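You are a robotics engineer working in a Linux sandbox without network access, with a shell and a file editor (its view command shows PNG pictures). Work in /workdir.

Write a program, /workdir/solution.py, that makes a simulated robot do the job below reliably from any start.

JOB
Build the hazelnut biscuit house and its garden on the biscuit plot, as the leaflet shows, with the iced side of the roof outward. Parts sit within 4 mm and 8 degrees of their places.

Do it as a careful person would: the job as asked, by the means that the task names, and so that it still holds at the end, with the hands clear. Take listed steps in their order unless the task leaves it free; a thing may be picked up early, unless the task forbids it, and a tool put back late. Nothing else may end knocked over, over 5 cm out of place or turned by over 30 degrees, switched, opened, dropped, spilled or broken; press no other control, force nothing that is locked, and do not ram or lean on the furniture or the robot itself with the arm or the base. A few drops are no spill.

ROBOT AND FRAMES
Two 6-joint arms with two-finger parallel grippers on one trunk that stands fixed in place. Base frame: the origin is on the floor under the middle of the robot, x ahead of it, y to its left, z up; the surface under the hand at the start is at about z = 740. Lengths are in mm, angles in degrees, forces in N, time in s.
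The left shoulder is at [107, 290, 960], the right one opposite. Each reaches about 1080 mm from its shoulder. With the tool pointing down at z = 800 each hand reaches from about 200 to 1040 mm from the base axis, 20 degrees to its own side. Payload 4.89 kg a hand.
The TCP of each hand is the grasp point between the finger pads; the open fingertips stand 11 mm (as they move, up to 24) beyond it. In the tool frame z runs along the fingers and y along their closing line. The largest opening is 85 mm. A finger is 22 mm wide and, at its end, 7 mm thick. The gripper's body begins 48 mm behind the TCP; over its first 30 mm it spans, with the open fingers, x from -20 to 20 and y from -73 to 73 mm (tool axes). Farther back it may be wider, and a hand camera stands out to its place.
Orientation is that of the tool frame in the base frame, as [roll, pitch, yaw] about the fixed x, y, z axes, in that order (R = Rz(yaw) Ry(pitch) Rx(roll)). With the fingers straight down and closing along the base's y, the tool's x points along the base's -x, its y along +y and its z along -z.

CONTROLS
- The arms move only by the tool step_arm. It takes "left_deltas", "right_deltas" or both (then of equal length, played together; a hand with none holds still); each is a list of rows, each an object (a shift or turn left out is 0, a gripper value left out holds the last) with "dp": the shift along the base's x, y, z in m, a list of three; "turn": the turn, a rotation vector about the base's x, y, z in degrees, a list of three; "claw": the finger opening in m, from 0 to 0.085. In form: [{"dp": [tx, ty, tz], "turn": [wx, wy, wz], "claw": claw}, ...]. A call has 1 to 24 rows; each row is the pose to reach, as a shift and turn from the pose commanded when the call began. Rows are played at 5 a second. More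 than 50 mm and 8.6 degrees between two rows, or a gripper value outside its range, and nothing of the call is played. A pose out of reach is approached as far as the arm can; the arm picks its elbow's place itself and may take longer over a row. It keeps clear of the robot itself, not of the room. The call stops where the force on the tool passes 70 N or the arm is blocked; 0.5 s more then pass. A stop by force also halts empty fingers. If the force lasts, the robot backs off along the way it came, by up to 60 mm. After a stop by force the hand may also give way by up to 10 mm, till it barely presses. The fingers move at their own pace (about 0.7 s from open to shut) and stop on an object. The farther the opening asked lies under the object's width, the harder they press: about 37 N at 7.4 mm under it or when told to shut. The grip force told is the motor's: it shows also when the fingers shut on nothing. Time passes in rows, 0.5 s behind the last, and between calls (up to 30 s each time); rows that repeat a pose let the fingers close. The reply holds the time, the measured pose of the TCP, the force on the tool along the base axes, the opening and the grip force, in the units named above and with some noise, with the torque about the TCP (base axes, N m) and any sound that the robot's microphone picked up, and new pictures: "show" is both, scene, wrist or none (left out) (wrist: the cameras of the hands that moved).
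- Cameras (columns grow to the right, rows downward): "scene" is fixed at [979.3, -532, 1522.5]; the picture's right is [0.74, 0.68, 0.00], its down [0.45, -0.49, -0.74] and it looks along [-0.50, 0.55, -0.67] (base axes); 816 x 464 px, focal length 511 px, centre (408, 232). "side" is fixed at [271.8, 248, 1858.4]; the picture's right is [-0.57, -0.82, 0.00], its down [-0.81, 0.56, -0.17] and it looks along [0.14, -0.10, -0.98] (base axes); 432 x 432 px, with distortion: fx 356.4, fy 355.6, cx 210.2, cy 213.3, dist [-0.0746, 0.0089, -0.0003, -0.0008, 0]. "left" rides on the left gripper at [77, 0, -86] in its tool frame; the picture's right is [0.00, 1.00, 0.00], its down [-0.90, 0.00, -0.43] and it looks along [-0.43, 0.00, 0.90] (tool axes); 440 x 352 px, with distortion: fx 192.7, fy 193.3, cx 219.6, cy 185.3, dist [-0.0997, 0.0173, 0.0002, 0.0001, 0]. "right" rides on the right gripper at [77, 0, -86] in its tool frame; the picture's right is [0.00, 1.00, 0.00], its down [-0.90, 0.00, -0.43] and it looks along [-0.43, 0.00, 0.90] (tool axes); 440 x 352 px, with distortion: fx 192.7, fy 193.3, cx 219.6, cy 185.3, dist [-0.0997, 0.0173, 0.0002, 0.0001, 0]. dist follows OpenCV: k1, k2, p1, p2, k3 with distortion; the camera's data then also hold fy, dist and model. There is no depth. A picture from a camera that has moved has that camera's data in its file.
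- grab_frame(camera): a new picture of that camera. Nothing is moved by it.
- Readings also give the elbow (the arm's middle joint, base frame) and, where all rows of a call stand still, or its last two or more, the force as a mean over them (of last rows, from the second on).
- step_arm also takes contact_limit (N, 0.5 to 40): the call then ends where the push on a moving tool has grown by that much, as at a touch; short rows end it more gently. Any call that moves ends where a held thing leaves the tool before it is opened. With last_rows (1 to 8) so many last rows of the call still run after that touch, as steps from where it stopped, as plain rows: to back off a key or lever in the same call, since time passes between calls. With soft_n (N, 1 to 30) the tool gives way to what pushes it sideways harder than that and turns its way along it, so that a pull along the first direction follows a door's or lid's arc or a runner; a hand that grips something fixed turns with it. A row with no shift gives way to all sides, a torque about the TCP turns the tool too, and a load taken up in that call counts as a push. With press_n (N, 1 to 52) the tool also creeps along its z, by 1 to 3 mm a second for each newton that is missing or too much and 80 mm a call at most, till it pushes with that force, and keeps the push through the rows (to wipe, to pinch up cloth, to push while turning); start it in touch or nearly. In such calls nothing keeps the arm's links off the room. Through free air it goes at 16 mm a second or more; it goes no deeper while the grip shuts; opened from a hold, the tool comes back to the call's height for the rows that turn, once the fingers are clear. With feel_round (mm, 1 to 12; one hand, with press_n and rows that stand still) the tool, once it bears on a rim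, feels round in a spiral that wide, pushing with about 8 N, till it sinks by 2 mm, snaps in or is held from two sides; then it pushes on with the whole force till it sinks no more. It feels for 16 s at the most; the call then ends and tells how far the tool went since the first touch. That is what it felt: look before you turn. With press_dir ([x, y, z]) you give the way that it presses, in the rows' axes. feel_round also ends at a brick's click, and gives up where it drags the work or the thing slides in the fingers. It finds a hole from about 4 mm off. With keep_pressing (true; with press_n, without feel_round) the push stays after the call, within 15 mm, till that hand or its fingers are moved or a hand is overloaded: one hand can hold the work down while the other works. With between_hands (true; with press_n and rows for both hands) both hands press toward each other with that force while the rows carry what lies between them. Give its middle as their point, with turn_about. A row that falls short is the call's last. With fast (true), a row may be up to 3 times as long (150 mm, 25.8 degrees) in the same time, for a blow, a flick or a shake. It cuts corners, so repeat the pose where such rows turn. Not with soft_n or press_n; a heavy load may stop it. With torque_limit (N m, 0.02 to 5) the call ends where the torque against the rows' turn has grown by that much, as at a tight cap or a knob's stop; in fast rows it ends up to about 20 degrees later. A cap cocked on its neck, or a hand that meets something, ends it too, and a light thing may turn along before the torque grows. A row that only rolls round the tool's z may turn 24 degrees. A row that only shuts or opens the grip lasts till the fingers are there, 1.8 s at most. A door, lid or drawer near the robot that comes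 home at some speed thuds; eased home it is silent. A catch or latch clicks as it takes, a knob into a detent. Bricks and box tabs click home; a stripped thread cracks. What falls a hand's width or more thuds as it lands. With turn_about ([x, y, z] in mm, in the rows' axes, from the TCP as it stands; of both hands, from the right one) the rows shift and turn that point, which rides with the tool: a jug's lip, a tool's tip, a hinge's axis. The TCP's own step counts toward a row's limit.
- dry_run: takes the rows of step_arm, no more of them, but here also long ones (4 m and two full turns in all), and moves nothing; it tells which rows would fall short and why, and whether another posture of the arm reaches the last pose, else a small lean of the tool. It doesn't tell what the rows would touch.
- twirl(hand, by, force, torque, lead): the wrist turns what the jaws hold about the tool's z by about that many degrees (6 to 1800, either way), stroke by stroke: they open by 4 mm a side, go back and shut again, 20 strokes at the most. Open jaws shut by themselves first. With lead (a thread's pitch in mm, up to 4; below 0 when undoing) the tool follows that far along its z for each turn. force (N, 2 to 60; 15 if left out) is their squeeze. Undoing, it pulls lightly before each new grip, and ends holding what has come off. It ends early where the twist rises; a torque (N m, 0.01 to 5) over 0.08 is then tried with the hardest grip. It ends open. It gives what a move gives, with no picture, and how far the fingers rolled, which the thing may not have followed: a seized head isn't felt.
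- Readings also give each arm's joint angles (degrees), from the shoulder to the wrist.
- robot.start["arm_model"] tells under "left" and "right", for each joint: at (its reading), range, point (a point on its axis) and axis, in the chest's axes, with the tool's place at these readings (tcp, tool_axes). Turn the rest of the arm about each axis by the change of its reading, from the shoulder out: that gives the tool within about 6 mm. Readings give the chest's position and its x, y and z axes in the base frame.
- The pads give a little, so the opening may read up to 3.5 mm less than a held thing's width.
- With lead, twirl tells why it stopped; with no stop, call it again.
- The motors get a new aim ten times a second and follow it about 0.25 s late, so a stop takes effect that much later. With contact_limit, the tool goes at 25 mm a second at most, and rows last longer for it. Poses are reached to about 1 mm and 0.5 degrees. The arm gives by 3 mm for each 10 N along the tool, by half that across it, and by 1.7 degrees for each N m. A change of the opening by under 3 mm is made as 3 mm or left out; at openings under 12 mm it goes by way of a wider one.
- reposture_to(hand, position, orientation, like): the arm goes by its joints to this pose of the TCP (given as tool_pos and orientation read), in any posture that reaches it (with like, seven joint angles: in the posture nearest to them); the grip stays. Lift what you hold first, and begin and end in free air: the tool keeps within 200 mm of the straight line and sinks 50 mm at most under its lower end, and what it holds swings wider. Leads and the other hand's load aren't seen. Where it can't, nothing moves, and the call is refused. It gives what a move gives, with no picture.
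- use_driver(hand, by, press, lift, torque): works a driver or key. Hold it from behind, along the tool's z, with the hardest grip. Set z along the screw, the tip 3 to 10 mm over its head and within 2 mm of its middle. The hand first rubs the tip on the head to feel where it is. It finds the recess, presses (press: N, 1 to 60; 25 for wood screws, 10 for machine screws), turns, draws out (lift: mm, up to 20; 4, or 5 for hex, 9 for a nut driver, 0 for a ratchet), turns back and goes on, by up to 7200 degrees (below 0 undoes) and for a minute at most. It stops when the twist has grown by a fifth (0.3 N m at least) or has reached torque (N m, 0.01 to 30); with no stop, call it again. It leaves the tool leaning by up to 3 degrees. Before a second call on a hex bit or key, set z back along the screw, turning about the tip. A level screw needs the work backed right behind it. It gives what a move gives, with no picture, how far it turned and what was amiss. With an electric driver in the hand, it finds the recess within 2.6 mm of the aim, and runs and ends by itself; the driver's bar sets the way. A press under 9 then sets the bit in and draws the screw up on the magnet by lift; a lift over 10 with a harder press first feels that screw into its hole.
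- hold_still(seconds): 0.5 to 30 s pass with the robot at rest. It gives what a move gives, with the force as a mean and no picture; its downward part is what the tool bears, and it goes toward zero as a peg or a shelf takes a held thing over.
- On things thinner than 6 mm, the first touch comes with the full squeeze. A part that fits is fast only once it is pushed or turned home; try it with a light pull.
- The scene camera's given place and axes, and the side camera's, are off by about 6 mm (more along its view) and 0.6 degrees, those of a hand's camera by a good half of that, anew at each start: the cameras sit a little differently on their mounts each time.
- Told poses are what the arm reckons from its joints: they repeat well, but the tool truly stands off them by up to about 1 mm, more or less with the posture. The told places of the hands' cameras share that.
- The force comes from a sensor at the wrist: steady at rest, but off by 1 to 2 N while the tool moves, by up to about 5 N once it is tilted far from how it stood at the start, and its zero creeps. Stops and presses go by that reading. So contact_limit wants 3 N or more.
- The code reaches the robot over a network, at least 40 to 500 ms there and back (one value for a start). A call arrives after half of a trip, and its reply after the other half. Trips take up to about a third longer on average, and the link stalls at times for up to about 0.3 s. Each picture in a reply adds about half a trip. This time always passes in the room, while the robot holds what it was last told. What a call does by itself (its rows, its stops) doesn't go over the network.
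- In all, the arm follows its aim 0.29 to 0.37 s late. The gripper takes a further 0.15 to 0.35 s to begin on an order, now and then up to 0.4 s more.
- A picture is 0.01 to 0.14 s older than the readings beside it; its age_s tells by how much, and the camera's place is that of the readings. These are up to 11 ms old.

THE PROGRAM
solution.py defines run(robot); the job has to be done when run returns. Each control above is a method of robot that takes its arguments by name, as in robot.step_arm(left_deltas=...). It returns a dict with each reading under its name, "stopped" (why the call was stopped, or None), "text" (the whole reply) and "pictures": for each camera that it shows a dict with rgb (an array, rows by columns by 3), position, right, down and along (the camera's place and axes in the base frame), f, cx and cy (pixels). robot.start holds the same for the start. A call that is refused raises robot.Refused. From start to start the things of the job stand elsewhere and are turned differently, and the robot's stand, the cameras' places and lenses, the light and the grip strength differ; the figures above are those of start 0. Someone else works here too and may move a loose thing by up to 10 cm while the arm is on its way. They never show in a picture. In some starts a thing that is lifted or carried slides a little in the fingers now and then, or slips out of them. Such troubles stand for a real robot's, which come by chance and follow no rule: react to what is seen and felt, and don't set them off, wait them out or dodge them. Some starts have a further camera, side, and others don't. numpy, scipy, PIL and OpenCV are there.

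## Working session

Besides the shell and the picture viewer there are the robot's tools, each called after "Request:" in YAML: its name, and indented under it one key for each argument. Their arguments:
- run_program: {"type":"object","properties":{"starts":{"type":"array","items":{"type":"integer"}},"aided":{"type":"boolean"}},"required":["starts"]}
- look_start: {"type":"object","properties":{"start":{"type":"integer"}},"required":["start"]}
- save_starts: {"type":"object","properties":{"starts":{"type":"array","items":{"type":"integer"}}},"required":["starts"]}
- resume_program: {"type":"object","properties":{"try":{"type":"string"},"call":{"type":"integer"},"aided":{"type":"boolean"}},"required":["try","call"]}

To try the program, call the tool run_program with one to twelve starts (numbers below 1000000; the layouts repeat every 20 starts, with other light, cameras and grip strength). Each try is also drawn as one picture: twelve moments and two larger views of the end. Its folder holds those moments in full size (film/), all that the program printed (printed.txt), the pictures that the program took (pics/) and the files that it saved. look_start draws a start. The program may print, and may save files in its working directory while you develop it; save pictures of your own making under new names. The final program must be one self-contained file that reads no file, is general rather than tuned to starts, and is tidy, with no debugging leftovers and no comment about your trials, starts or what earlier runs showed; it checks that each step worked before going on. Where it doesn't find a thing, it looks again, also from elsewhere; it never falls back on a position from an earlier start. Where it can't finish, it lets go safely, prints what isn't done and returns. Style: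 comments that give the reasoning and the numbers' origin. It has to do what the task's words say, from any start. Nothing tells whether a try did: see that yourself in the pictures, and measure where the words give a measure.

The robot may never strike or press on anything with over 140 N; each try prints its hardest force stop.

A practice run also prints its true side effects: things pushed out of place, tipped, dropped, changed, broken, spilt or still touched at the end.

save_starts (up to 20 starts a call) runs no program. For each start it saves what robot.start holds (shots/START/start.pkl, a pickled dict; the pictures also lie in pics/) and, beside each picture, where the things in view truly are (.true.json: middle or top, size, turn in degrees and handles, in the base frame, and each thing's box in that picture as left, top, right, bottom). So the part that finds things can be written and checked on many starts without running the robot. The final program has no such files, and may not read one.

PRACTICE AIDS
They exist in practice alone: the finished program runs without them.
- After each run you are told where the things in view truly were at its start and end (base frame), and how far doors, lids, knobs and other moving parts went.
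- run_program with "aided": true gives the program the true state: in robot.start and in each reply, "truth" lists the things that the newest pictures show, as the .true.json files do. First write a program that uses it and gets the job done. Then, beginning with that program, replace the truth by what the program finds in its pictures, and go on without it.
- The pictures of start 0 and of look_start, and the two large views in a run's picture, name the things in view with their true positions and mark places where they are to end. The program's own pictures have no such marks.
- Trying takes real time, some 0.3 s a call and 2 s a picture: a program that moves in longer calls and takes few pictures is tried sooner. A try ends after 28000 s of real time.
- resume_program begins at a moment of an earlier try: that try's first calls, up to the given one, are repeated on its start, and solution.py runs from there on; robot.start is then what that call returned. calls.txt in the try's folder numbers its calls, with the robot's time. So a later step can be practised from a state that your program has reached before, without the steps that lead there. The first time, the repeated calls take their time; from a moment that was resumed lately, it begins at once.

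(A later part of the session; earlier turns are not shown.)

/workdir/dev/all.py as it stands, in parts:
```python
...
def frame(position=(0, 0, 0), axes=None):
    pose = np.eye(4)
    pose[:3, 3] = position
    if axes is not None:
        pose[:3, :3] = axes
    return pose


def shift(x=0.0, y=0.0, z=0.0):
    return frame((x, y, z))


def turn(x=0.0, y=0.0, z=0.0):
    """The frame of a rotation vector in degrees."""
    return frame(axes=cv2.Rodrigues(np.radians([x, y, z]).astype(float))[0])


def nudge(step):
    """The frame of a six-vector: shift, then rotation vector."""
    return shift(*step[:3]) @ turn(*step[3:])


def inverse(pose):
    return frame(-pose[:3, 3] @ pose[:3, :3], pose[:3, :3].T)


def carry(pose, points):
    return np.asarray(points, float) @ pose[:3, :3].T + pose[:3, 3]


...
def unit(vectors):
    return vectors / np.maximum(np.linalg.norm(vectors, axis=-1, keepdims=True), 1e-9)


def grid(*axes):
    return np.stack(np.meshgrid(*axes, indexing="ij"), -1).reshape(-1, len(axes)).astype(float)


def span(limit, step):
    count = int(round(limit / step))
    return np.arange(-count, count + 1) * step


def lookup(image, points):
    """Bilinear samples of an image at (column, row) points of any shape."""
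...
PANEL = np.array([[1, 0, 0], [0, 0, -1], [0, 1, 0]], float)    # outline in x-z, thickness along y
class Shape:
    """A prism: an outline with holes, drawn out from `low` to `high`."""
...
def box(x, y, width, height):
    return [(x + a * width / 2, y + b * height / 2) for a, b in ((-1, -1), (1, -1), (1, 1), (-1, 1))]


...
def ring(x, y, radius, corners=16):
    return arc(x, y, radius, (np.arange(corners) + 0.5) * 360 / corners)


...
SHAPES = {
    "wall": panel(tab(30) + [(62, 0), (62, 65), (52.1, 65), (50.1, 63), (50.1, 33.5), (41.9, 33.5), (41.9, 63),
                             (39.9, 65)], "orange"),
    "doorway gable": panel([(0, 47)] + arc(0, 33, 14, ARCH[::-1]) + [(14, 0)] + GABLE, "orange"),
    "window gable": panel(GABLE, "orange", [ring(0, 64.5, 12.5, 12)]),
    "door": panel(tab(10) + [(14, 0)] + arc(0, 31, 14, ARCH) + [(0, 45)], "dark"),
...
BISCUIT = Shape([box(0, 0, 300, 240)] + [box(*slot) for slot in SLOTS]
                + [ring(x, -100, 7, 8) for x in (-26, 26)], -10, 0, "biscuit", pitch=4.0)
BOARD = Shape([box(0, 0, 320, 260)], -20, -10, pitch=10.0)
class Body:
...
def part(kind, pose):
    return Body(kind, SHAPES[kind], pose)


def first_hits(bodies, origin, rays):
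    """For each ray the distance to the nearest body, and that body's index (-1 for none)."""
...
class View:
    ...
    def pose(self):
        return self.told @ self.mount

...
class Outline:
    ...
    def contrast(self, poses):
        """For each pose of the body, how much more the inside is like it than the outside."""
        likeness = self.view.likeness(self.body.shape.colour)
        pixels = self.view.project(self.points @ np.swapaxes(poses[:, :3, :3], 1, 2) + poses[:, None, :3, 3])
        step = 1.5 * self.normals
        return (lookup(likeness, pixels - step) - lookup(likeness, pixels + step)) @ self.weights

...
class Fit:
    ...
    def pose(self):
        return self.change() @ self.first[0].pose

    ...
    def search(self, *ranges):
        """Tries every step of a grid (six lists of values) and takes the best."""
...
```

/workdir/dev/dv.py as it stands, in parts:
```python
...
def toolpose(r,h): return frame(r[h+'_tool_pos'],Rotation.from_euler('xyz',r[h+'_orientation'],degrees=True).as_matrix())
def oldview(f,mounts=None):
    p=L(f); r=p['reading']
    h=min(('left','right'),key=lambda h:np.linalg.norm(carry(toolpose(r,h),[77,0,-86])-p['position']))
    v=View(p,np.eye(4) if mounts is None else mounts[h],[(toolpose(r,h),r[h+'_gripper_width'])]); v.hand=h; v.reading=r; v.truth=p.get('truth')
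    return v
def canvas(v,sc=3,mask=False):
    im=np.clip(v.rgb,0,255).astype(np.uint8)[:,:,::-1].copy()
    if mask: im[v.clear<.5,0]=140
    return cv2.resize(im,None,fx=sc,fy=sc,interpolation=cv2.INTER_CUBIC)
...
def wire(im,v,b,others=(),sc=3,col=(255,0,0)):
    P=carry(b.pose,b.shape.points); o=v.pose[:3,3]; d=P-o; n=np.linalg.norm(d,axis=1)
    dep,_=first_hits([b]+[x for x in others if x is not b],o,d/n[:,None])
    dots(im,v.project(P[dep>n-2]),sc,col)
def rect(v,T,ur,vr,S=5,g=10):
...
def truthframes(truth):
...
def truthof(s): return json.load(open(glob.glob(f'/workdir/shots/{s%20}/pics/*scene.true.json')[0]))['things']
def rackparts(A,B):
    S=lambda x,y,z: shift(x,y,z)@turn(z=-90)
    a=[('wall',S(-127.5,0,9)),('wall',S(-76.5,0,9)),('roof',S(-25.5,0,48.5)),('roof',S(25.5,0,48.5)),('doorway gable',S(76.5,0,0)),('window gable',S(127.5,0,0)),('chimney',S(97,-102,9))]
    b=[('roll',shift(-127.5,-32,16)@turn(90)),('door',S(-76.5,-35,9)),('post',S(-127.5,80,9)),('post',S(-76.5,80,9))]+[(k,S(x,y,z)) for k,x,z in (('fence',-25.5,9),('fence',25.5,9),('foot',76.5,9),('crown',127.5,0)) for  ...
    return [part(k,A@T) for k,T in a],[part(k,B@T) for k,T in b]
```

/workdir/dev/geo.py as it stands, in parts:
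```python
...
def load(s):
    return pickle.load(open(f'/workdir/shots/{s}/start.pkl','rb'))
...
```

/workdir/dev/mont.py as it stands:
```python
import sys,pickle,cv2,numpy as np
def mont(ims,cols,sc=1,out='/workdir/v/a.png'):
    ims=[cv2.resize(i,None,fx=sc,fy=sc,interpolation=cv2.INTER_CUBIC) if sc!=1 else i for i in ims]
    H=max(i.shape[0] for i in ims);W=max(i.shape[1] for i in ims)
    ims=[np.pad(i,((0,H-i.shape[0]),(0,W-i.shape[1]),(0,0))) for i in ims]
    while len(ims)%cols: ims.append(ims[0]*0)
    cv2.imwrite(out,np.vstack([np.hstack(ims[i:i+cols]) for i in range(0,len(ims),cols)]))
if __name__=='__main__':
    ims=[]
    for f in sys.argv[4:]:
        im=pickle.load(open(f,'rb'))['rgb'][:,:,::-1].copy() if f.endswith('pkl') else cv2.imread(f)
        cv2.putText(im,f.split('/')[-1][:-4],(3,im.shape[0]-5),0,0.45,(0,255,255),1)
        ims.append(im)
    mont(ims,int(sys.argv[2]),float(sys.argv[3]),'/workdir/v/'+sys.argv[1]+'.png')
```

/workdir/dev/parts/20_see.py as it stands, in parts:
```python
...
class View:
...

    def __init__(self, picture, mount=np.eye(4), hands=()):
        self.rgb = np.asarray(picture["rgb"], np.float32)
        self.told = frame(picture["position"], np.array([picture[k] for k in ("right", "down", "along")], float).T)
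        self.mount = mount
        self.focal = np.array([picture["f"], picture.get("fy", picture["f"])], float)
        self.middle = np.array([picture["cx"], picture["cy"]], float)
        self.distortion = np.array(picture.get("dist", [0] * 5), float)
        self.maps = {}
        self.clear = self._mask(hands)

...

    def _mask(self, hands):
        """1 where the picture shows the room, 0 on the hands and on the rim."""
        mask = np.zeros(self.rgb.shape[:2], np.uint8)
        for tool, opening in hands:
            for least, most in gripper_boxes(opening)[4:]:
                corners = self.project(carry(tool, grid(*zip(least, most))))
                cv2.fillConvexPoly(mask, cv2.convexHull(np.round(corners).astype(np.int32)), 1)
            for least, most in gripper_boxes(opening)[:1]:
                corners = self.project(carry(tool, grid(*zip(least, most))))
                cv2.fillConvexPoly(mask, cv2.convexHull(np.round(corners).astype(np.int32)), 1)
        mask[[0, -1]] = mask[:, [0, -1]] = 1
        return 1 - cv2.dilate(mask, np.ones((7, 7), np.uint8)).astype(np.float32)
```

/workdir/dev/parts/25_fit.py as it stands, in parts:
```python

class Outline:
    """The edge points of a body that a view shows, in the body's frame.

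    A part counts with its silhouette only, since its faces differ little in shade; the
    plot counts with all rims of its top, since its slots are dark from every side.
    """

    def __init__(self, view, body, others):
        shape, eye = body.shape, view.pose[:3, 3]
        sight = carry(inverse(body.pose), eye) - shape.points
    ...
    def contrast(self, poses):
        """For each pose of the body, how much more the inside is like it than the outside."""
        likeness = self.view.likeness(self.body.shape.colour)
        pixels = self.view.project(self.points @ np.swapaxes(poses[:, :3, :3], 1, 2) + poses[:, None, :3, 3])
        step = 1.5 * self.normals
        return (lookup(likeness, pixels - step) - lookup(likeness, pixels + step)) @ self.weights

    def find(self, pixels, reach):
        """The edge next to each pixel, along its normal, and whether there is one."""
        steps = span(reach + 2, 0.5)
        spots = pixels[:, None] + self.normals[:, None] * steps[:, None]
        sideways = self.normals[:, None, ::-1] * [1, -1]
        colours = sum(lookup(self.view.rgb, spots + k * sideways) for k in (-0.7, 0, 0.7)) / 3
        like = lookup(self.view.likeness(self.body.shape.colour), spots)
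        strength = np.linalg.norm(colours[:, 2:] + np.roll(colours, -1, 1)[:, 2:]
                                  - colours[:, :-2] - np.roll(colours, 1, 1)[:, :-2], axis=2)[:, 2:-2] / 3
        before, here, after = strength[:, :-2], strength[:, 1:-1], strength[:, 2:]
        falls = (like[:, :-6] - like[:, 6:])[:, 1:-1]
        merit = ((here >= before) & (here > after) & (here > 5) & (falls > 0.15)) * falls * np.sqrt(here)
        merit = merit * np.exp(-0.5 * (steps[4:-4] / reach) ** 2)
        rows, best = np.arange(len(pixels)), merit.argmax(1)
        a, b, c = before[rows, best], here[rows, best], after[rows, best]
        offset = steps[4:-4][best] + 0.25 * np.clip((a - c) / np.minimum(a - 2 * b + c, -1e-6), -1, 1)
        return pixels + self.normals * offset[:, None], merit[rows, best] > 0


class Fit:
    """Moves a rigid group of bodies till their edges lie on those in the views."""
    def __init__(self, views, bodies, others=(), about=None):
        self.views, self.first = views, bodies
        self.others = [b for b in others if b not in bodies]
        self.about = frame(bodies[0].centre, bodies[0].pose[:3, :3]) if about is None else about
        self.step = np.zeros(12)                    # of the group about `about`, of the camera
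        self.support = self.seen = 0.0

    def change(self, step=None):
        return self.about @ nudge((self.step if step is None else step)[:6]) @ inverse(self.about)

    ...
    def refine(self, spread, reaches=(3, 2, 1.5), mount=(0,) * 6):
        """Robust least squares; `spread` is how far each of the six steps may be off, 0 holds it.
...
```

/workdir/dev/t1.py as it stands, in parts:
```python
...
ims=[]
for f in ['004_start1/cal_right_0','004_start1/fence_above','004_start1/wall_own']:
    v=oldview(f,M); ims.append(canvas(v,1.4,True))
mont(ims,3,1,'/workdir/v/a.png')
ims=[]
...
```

```bash
cd /workdir/dev; cat >> dv.py <<'EOF'
def pixrays(v,step=1):
    H,W=v.rgb.shape[:2]; uv=grid(np.arange(0,H,step),np.arange(0,W,step))[:,::-1]
    K=np.array([[v.focal[0],0,v.middle[0]],[0,v.focal[1],v.middle[1]],[0,0,1]])
    n=cv2.undistortPointsIter(np.ascontiguousarray(uv).reshape(-1,1,2),K,v.distortion,None,None,(3,30,1e-9)).reshape(-1,2)
    return unit(np.c_[n,np.ones(len(n))])@v.pose[:3,:3].T,(len(range(0,H,step)),len(range(0,W,step)))
EOF
cat > t3.py <<'EOF'
from dv import *
MM=pickle.load(open('mm.pkl','rb'))
D=[]
RA=Shape([box(0,-24,306,210)],-8,0,'rack'); RB=Shape([box(0,0,304,216)],-8,0,'rack'); TB=Shape([box(0,0,300,1000)],-30,-20,'table',pitch=100)
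for s in range(8,16):
    P,A,B=truthframes(truthof(s)); a,b=rackparts(A,B); P=MM[s]['plot']
    bodies=a+b+[Body('plot',BISCUIT,P),Body('b',BOARD,P),Body('r',RA,A),Body('r',RB,B),Body('t',TB,shift(P[0,3]+10,0,760))]
    for h,fs in (('right',['cal_right_0','cal_right_3','wall0_above']),('left',['cal_left_0','cal_left_3','door_above'])):
        for f in fs:
            v=oldview(f'009_start{s}/{f}',MM[s]); r,sh=pixrays(v); d,i=first_hits(bodies,v.pose[:3,3],r); i=i.reshape(sh)
            col=np.array([x.shape.colour or 'board' for x in bodies]+['none'])[i]
            for c in np.unique(col):
                m=cv2.erode((col==c).astype(np.uint8),np.ones((4,4)))*v.clear>0
                if c!='none' and m.sum()>10: D.append((s,h,f,c,cv2.GaussianBlur(v.rgb,(0,0),.7)[m]))
pickle.dump(D,open('col.pkl','wb'))
for s,h,f,c,x in D:
    if c in('biscuit','table') and f[-1]=='0': print(s,h,f,c,np.median(x,0),np.log(np.median(x,0)[[0,2]]/np.median(x[:,1])))
cols={'biscuit':(0,200,255),'table':(150,150,150),'rack':(200,120,255),'orange':(0,80,255),'dark':(120,0,0),'green':(0,160,0),'golden':(255,150,0),'pale':(0,0,0),'board':(255,0,255)}
ims=[np.full((700,700,3),255,np.uint8) for _ in range(2)]
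for s,h,f,c,x in D:
    ref=[np.median(y,0) for s2,h2,f2,c2,y in D if s2==s and h2==h and c2=='table' and f2[-1]=='0'][0]
    x=x[np.random.permutation(len(x))[:60]]; l=np.log((x+8)/(ref+8))
    for q in l:
        cv2.circle(ims[0],(int(300+(q[0]-q[1])*450),int(200-(q[2]-q[1])*450)),1,cols[c],-1)
        cv2.circle(ims[1],(int(300+(q[0]-q[1])*450),int(150-q[1]*220)),1,cols[c],-1)
for im,y0,k in zip(ims,(200,150),(450,220)):
    for t in np.arange(-2.4,1,.2):
        cv2.putText(im,'%.1f'%t,(int(300+t*450),690),0,.35,(0,0,0)); cv2.putText(im,'%.1f'%t,(2,int(y0-t*k)),0,.35,(0,0,0))
for k,c in enumerate(cols): cv2.putText(ims[0],c,(600,20+15*k),0,.5,cols[c])
mont(ims,2,1,'/workdir/v/a.png')
EOF
python3 t3.py | awk 'NR<=32{printf "%s%s",$0,(NR%2?" | ":"\n")}'
```

```text
8 right cal_right_0 biscuit [241.28 203.73 138.08] [ 0.17 -0.39] | 8 right cal_right_0 table [204.08 180.89 140.68] [ 0.12 -0.25]
8 left cal_left_0 biscuit [237.05 210.   149.65] [ 0.12 -0.34] | 8 left cal_left_0 table [190.39 177.23 144.23] [ 0.07 -0.21]
9 right cal_right_0 biscuit [221.   180.79 120.54] [ 0.2  -0.41] | 9 right cal_right_0 table [182.63 156.08 118.44] [ 0.16 -0.28]
9 left cal_left_0 biscuit [220.42 188.43 129.16] [ 0.16 -0.38] | 9 left cal_left_0 table [181.2  162.72 127.58] [ 0.11 -0.24]
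10 right cal_right_0 biscuit [230.06 189.06 123.93] [ 0.2  -0.42] | 10 right cal_right_0 table [182.48 157.17 116.76] [ 0.15 -0.3 ]
10 left cal_left_0 biscuit [254.31 219.79 149.63] [ 0.15 -0.38] | 10 left cal_left_0 table [209.09 181.81 140.29] [ 0.14 -0.26]
11 right cal_right_0 biscuit [254.13 210.08 136.53] [ 0.19 -0.43] | 11 right cal_right_0 table [214.75 180.61 135.01] [ 0.17 -0.29]
11 left cal_left_0 biscuit [245.92 206.53 143.33] [ 0.17 -0.37] | 11 left cal_left_0 table [203.69 179.54 143.35] [ 0.13 -0.23]
12 right cal_right_0 biscuit [227.39 192.93 133.13] [ 0.16 -0.37] | 12 right cal_right_0 table [206.87 183.15 143.9 ] [ 0.12 -0.24]
12 left cal_left_0 biscuit [230.24 196.92 134.68] [ 0.16 -0.38] | 12 left cal_left_0 table [194.11 174.94 136.98] [ 0.1  -0.24]
13 right cal_right_0 biscuit [210.87 179.47 123.81] [ 0.16 -0.37] | 13 right cal_right_0 table [164.5  147.04 114.46] [ 0.11 -0.25]
13 left cal_left_0 biscuit [233.09 196.21 135.4 ] [ 0.17 -0.37] | 13 left cal_left_0 table [193.08 170.93 133.19] [ 0.12 -0.25]
14 right cal_right_0 biscuit [214.41 172.52 113.53] [ 0.22 -0.42] | 14 right cal_right_0 table [169.95 144.44 108.59] [ 0.16 -0.29]
14 left cal_left_0 biscuit [239.68 197.62 133.13] [ 0.19 -0.39] | 14 left cal_left_0 table [185.33 159.05 121.53] [ 0.15 -0.27]
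15 right cal_right_0 biscuit [226.39 189.32 130.82] [ 0.18 -0.37] | 15 right cal_right_0 table [181.59 159.45 125.72] [ 0.13 -0.24]
15 left cal_left_0 biscuit [223.25 186.65 126.27] [ 0.18 -0.39] | 15 left cal_left_0 table [174.87 153.47 118.09] [ 0.13 -0.26]
```

View /workdir/v/a.png

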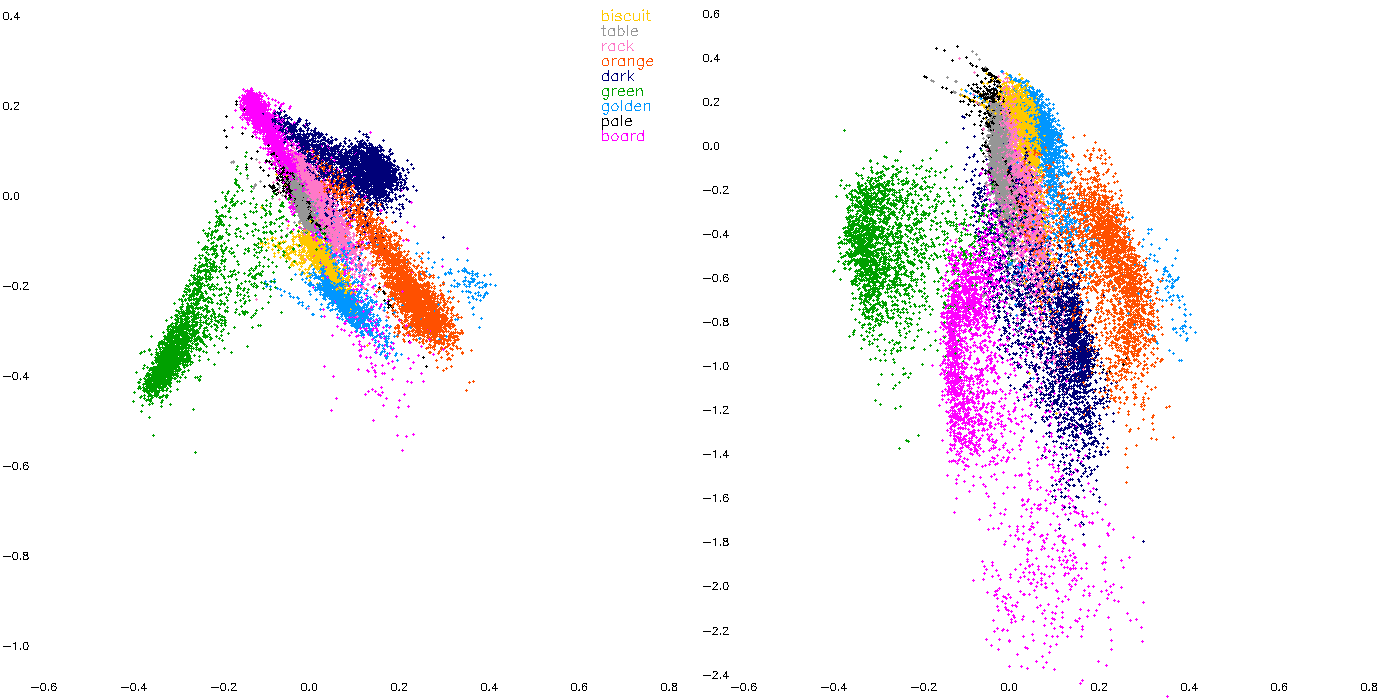

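```bash
cd /workdir/dev; python3 - <<'EOF'
s=open('parts/20_see.py').read()
s=s.replace('''    def __init__(self, picture, mount=np.eye(4), hands=()):''','''    def __init__(self, picture, mount=np.eye(4), hands=(), tint=(0.0, 0.0)):''')
s=s.replace('''        self.mount = mount
''','''        self.mount, self.tint = mount, tint
''')
s=s.replace('''    def _mask(self, hands):''','''    def hues(self):
        """Log red/green, log blue/green and log brightness, each about 0 on the table's wood."""
        logs = np.log(cv2.GaussianBlur(self.rgb, (0, 0), 0.6) + 8)
        green = logs[..., 1]
        return (logs[..., 0] - green - 0.125 - self.tint[0], logs[..., 2] - green + 0.24 - self.tint[1],
                green - np.percentile(green[self.clear > 0], 70))

    def likeness(self, colour):
        """For each pixel, from 0 to 1, how well it fits a kind of biscuit.

        All the wood lies on the line red = -blue / 2, lit or shaded.  Orange and chocolate
        lie 0.12 and 0.17 to its red side, green far to the other, and the golden rods are
        0.24 less blue than the table.  The pale wafer differs from wood in brightness alone.
        """
        if not self.maps:
            red, blue, light = self.hues()
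            off_wood = red + blue / 2

            def ramp(value, zero, one):
                return np.clip((value - zero) / (one - zero), 0, 1)

            self.maps = {
                "biscuit": ramp(light, -1.3, 0.0),
                "orange": ramp(off_wood, 0.02, 0.09) * ramp(red, 0.07, 0.19) * ramp(blue, 0.0, -0.12),
                "dark": ramp(off_wood, 0.03, 0.11) * ramp(blue, -0.12, -0.02) * ramp(light, -0.1, -0.5),
                "green": ramp(off_wood, -0.12, -0.36),
                "golden": ramp(blue, -0.08, -0.24) * ramp(off_wood, 0.1, 0.03) * ramp(red, -0.1, -0.02)
                          * ramp(light, -1.0, -0.6),
                "pale": ramp(light, -0.6, 0.3) * ramp(blue, -0.14, -0.06)}
        return self.maps[colour]

    def _mask(self, hands):''')
open('parts/20_see.py','w').write(s)
s=open('parts/25_fit.py').read()
s=s.replace('''        return (lookup(likeness, pixels - step) - lookup(likeness, pixels + step)) @ self.weights
''','''        score = lookup(likeness, pixels - step) - lookup(likeness, pixels + step)
        if self.body.shape.colour in FAINT:
            jump = lookup(self.view.rgb, pixels - step) - lookup(self.view.rgb, pixels + step)
            score = score / 2 + np.minimum(np.linalg.norm(jump, axis=-1) / 80, 0.5)
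        return score @ self.weights
''')
s=s.replace('''        merit = ((here''','''        if self.body.shape.colour in FAINT:
            falls = np.maximum(falls, 0) + 0.3
        merit = ((here''')
s=s.replace('''
class Outline:''','''
FAINT = ("golden", "pale")      # too like the plot or the wood to go by colour alone: any edge counts


class Outline:''')
open('parts/25_fit.py','w').write(s)
EOF
cat > t4.py <<'EOF'
from dv import *
M={'left':nudge([0.3,0.89,-2.54,0.34,-0.08,0.32]),'right':nudge(pickle.load(open('m1.pkl','rb'))['right'])}
P,A,B=truthframes(truthof(1)); a,b=rackparts(A,B)
vb=[oldview(f'008_start1/B_{k}',M) for k in range(5)]
va=[oldview(f[:-4].split('runs/')[1],M) for f in sorted(glob.glob('/workdir/runs/003_start1/rackA_*.pkl'))]
for vs,ps,R in((vb,b,B),(va,a,A)):
    f=Fit(vs,[p for p in ps if p.shape.colour not in FAINT],ps,R).refine([3,3,2,0,0,2],(3,2,1.5)); print(f.step[:6],f.support)
    for p in ps: p.pose=f.change()@p.pose
    R[:]=f.change()@R
    for p in ps:
        g=Fit(vs,[p],ps,frame(p.centre,R[:3,:3])).refine([5,5,5,3,3,3],(4,3,2,1.5)); print(p.kind,carry(inverse(R),p.pose[:3,3]),g.step[:6],round(g.support,2),round(g.seen),np.median(g.miss).round(2)); p.pose=g.pose
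def bx(R,x,y,w,h,z0,z1): return Body('f',Shape([box(x,y,w,h)],z0,z1,pitch=2),R)
fb=[bx(B,0,0,306,218,-8,0)]+[bx(B,x+s*6.5,0,4,190,0,8) for x in(-25.5,25.5,76.5,127.5) for s in(-1,1)]+[bx(B,-76.5+s*6.5,-35,4,50,0,8) for s in(-1,1)]+[Body('s',Shape([ring(x,80,12)],0,10,pitch=2),B) for x in(-127.5,-76.5)]+[bx(B,-127.5,-32+s*35,22,8,0,14) for s in(-1,1)]
fa=[bx(A,0,-24,306,212,-8,0)]+[bx(A,x+s*6.5,0,4,140,0,8) for x in(-127.5,-76.5,-25.5,25.5,76.5,127.5) for s in(-1,1)]+[Body('s',Shape([ring(97,-102,18)],0,10,pitch=2),A)]
ims=[]
for v,ps,fs,crop in((vb[2],b,fb,(90,0,360,240)),(vb[3],b,fb,(130,0,400,240)),(va[0],a,fa,(85,0,355,240)),(va[-1],a,fa,(85,0,355,240))):
    im=canvas(v,3.5)
    for x in ps: wire(im,v,x,ps+fs,3.5,(255,255,0))
    for x in fs: wire(im,v,x,ps+fs,3.5)
    ims.append(im[int(crop[1]*3.5):int(crop[3]*3.5),int(crop[0]*3.5):int(crop[2]*3.5)])
mont(ims,2,1,'/workdir/v/a.png')
pickle.dump((A,B),open('AB1.pkl','wb'))
EOF
python3 t4.py
```

```text
[-0.08  0.6  -0.18  0.    0.   -0.28] 0.5088210520020817
roll [-127.5  -32.    16. ] [-0.21 -2.41  0.26 -0.24  0.61  0.03] 0.79 288 0.17
door [-76.5 -35.    9. ] [ 0.64  4.23  1.38 -0.14 -2.14 -1.53] 0.61 126 0.38
post [-127.5   80.     9. ] [ 0.21 -0.17 -3.02  1.5  -0.2  -0.02] 0.71 90 0.01
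post [-76.5  80.    9. ] [ 0.37 -0.27 -3.33 -0.22  0.08 -0.02] 0.73 92 0.05
fence [-25.5 -50.    9. ] [ 1.31 -0.69 -0.16  0.27 -3.98  1.28] 0.62 157 0.16
fence [-25.5  50.    9. ] [ 1.06 -0.28  0.   -0.06 -3.27 -0.09] 0.64 158 0.16
fence [ 25.5 -50.    9. ] [ 0.94 -0.36 -0.6   0.23 -2.6   0.36] 0.6 211 0.03
fence [25.5 50.   9. ] [ 0.64  0.16 -0.3   0.22 -2.79  0.01] 0.65 212 0.02
foot [ 76.5 -50.    9. ] [-0.54  0.01  1.35 -0.85 -0.43 -2.01] 0.6 188 -0.05
foot [76.5 50.   9. ] [ 0.57  0.27 -0.27 -0.04 -1.35  0.2 ] 0.65 199 -0.02
crown [127.5 -50.    0. ] [-0.88 -0.03  2.52  1.03  1.82 -0.7 ] 0.58 195 0.11
crown [127.5  50.    0. ] [-0.74 -0.09  1.99 -0.38  2.06  0.06] 0.57 197 0.06
[-0.27 -1.47 -0.18  0.    0.   -0.5 ] 0.6766427681195096
wall [-127.5    0.     9. ] [-0.37  0.01  0.05  0.17  0.86 -0.17] 0.76 1062 0.2
wall [-76.5   0.    9. ] [-0.34 -0.1  -0.12 -0.15  0.77  0.02] 0.75 992 0.15
roof [-25.5   0.   48.5] [ 0.02  0.11  0.04  0.06 -0.17  0.03] 0.73 1197 0.13
roof [25.5  0.  48.5] [ 0.5  -0.12  0.19  0.04 -0.65  0.01] 0.65 1147 0.23
doorway gable [76.5  0.   0. ] [ 1.13 -0.03  0.56 -0.27 -1.79  0.18] 0.56 868 0.05
window gable [127.5   0.    0. ] [ 0.62  0.04 -0.15 -0.21 -1.07  0.06] 0.7 942 0.13
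chimney [  97. -102.    9.] [ 2.28  2.52  5.13 -0.08  0.18  0.38] 0.86 643 0.35
```

View /workdir/v/a.png

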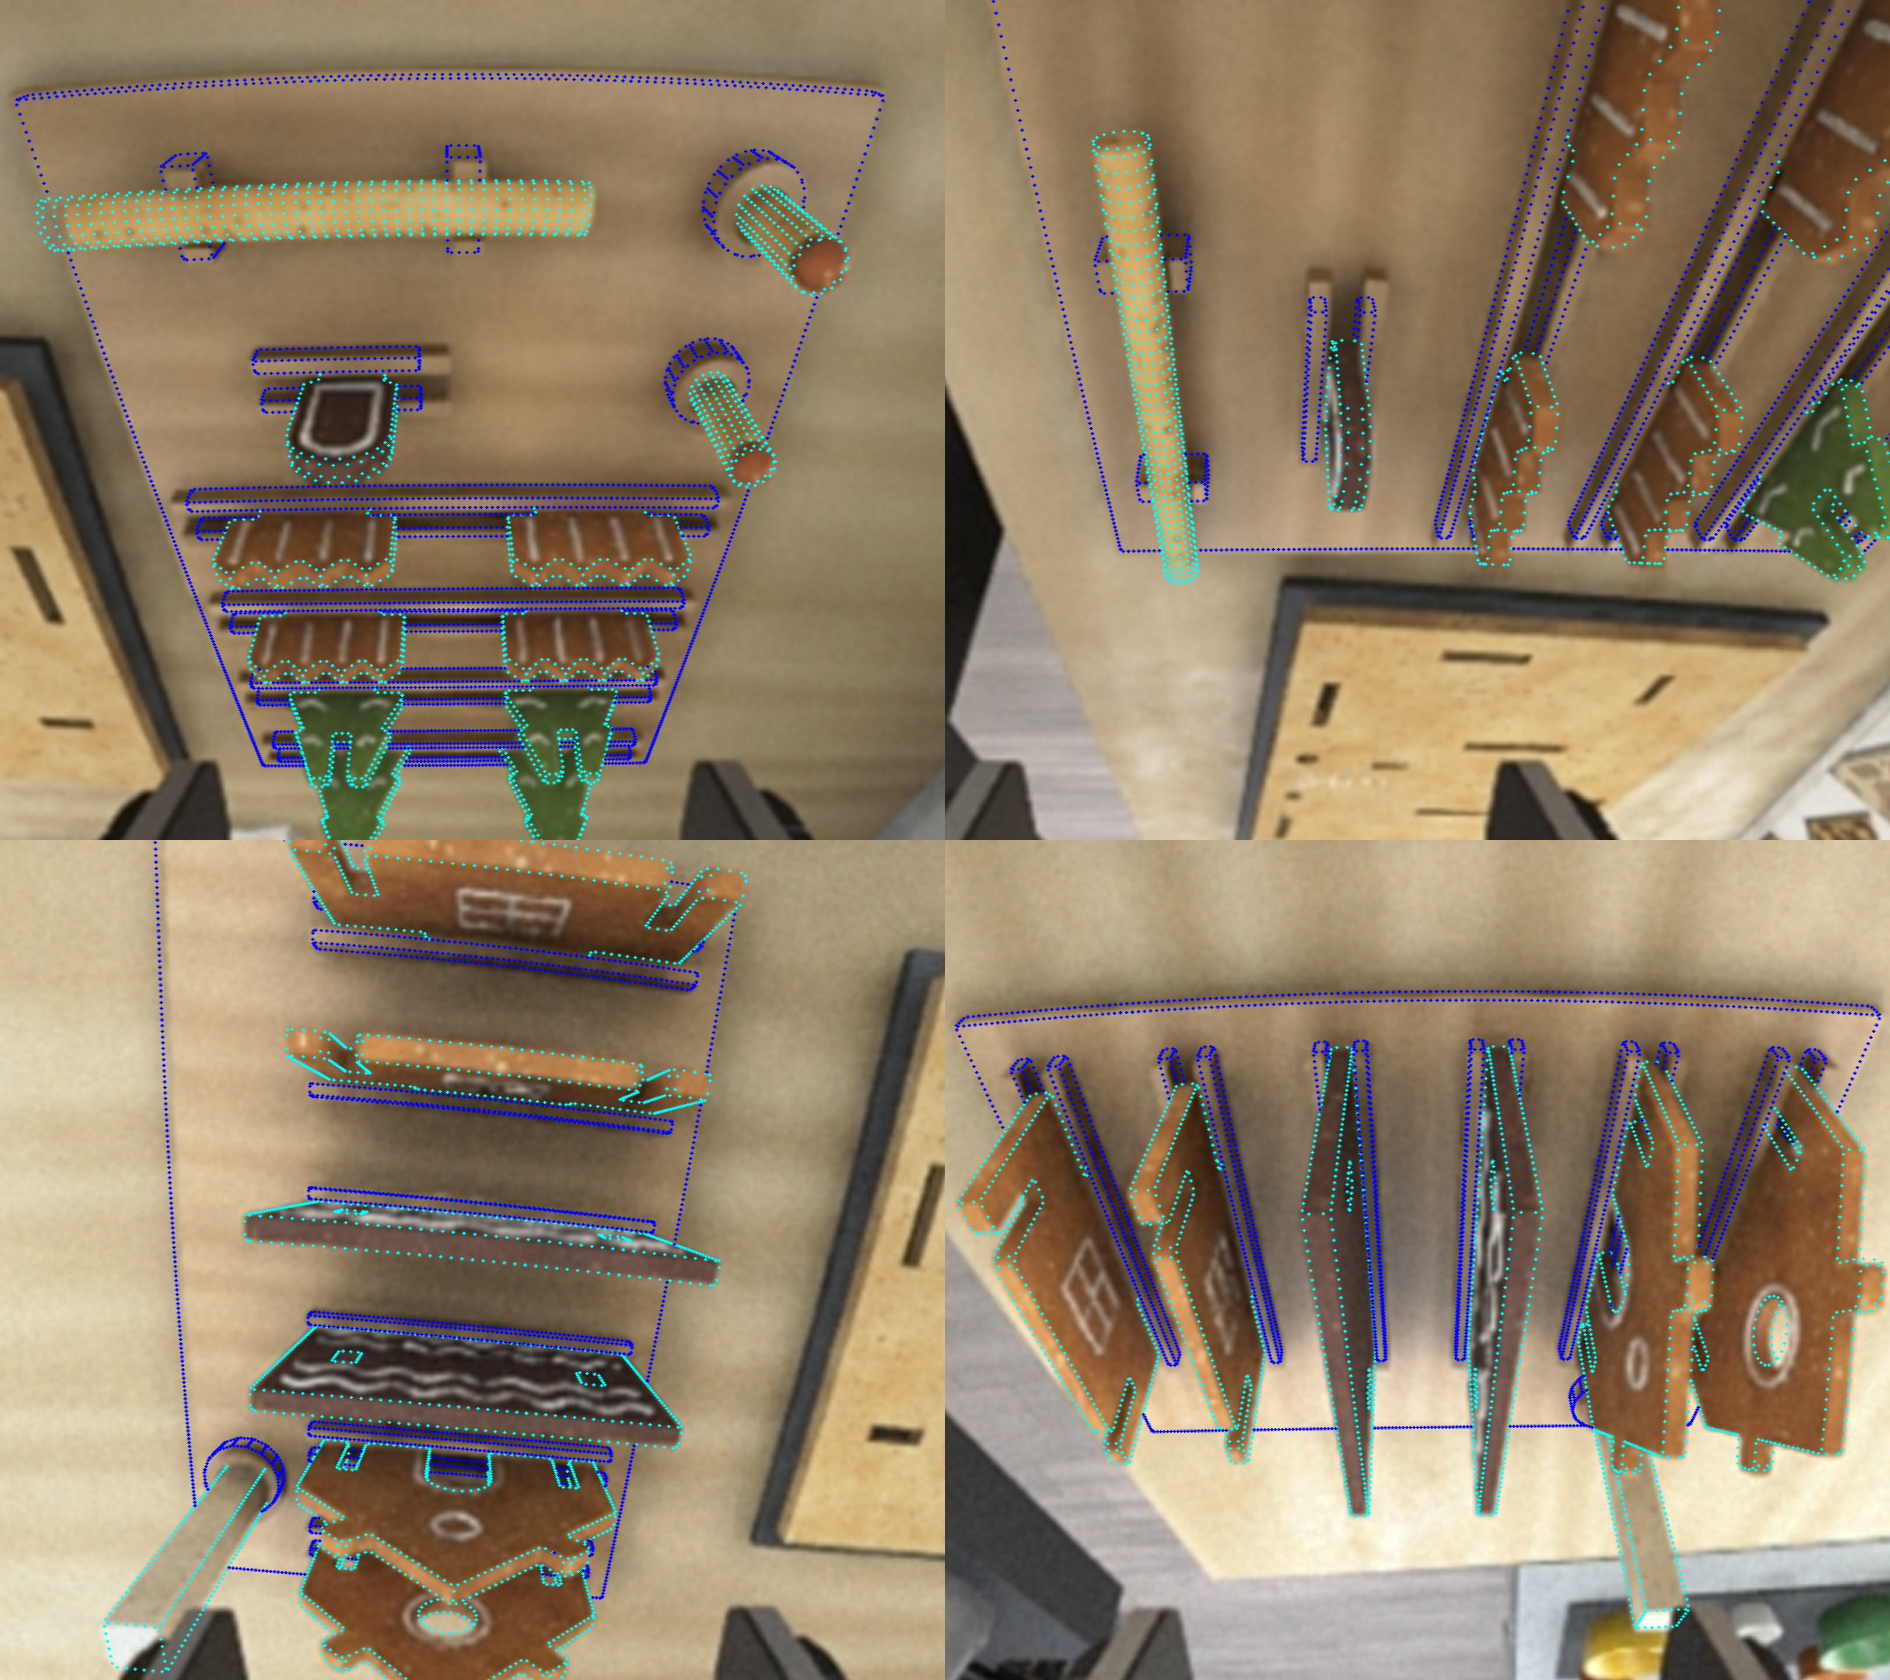

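```bash
cd /workdir/dev; cat > t5.py <<'EOF'
from dv import *
m=pickle.load(open('m1.pkl','rb')); M={h:nudge(m[h]) for h in m}
ims=[]
for n,k,top,h,zr in [('gd','doorway gable',866-748,'right',(-8,112)),('gw','window gable',866-748,'right',(-8,112)),('wall','wall',822-757,'right',(-20,100)),('roof','roof',845-796.5,'right',(-60,60))]:
    vs=[oldview(f'004_start1/{n}_show{i}',M) for i in (0,1)]; T=toolpose(vs[0].reading,h)
    P=T@turn(180)@shift(0,0,-top)
    f=Fit(vs,[part(k,P)]).search(span(6,1),[0],span(6,1),[0],span(3,1),[0]).refine([5,1,5,.5,3,.5]); P=f.pose; v=vs[1]; print(n,f.step[:6],f.support,np.median(f.miss))
    s=np.sign(carry(inverse(P),v.pose[:3,3])[1])
    im=rect(v,P@shift(0,3.5*s,0)@frame(axes=PANEL),(-5,73),zr,6,0)
    for lp in SHAPES[k].loops: cv2.polylines(im,[np.round((lp*[1,-1]+[5,zr[1]])*6).astype(np.int32)],True,(255,0,0),1)
    ims.append(im)
A,B=pickle.load(open('AB1.pkl','rb')); M['left']=nudge([0.3,0.89,-2.54,0.34,-0.08,0.32])
vb=[oldview(f'008_start1/B_{k}',M) for k in range(5)]
row=[]
for k,T,v in(('door',B@shift(-76.5,-30,9)@turn(z=-90),vb[2]),('foot',B@shift(76.5,50,9)@turn(z=-90),vb[1]),('crown',B@shift(127.5,50,0)@turn(z=-90),vb[1]),('crown',B@shift(127.5,50,0)@turn(z=-90),vb[0])):
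    s=np.sign(carry(inverse(T),v.pose[:3,3])[1])
    im=rect(v,T@shift(0,3.5*s,0)@frame(axes=PANEL),(-39,39),(-15,105),6,0)
    for lp in SHAPES[k].loops: cv2.polylines(im,[np.round((lp*[1,-1]+[39,105])*6).astype(np.int32)],True,(255,0,0),1)
    ims.append(im)
mont(ims,4,1,'/workdir/v/a.png')
# rods: ends
def ends(k,T,vs,oth):
    for ax in (0,1):
        sh=SHAPES[k]
    lo,hi=sh.low,sh.high; best=[]
    for a in np.arange(-8,8.1,1):
        for b in np.arange(-8,12.1,1) :
            if k!='roll' and a!=0: continue
            s2=Shape(sh.loops,lo+a,hi+b,sh.colour); bd=Body(k,s2,T)
            sc=sum(Outline(v,bd,oth).contrast(T[None])[0]-.3*Outline(v,bd,oth).weights.sum() for v in vs); best.append((round(sc,1),lo+a,hi+b))
    print(k,sorted(best)[::-1][:4])
ends('roll',B@shift(-127.5,-32,16)@turn(90),vb[2:4],[])
va=[oldview(f[:-4].split('runs/')[1],M) for f in sorted(glob.glob('/workdir/runs/003_start1/rackA_*.pkl'))]
a,b=rackparts(A,B)
ends('chimney',A@shift(99.5,-99.7,9),va,a[:6])
EOF
python3 t5.py
```

```text
gd [-1.58  1.43  0.73  0.05  0.04 -0.26] 0.8260456810327118 0.13331735622439045
gw [-2.23  1.29 -3.07  0.07  1.88  0.08] 0.7946222979594699 0.09788023410950285
wall [-0.41  1.62  0.15 -0.06  0.37 -0.12] 0.7979136215310711 0.07554265698801674
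roof [-0.1   1.47 -0.1   0.06  0.28 -0.12] 0.8789349113664227 0.058108637322949845
roll [(np.float64(91.3), np.float64(-65.0), np.float64(63.0)), (np.float64(90.3), np.float64(-66.0), np.float64(63.0)), (np.float64(89.9), np.float64(-65.0), np.float64(64.0)), (np.float64(89.8), np.float64(-66.0), np.float64(62.0))]
chimney [(np.float64(63.0), np.float64(-9.0), np.float64(122.0)), (np.float64(62.7), np.float64(-9.0), np.float64(121.0)), (np.float64(61.1), np.float64(-9.0), np.float64(120.0)), (np.float64(54.4), np.float64(-9.0), np.float64(123.0))]
```

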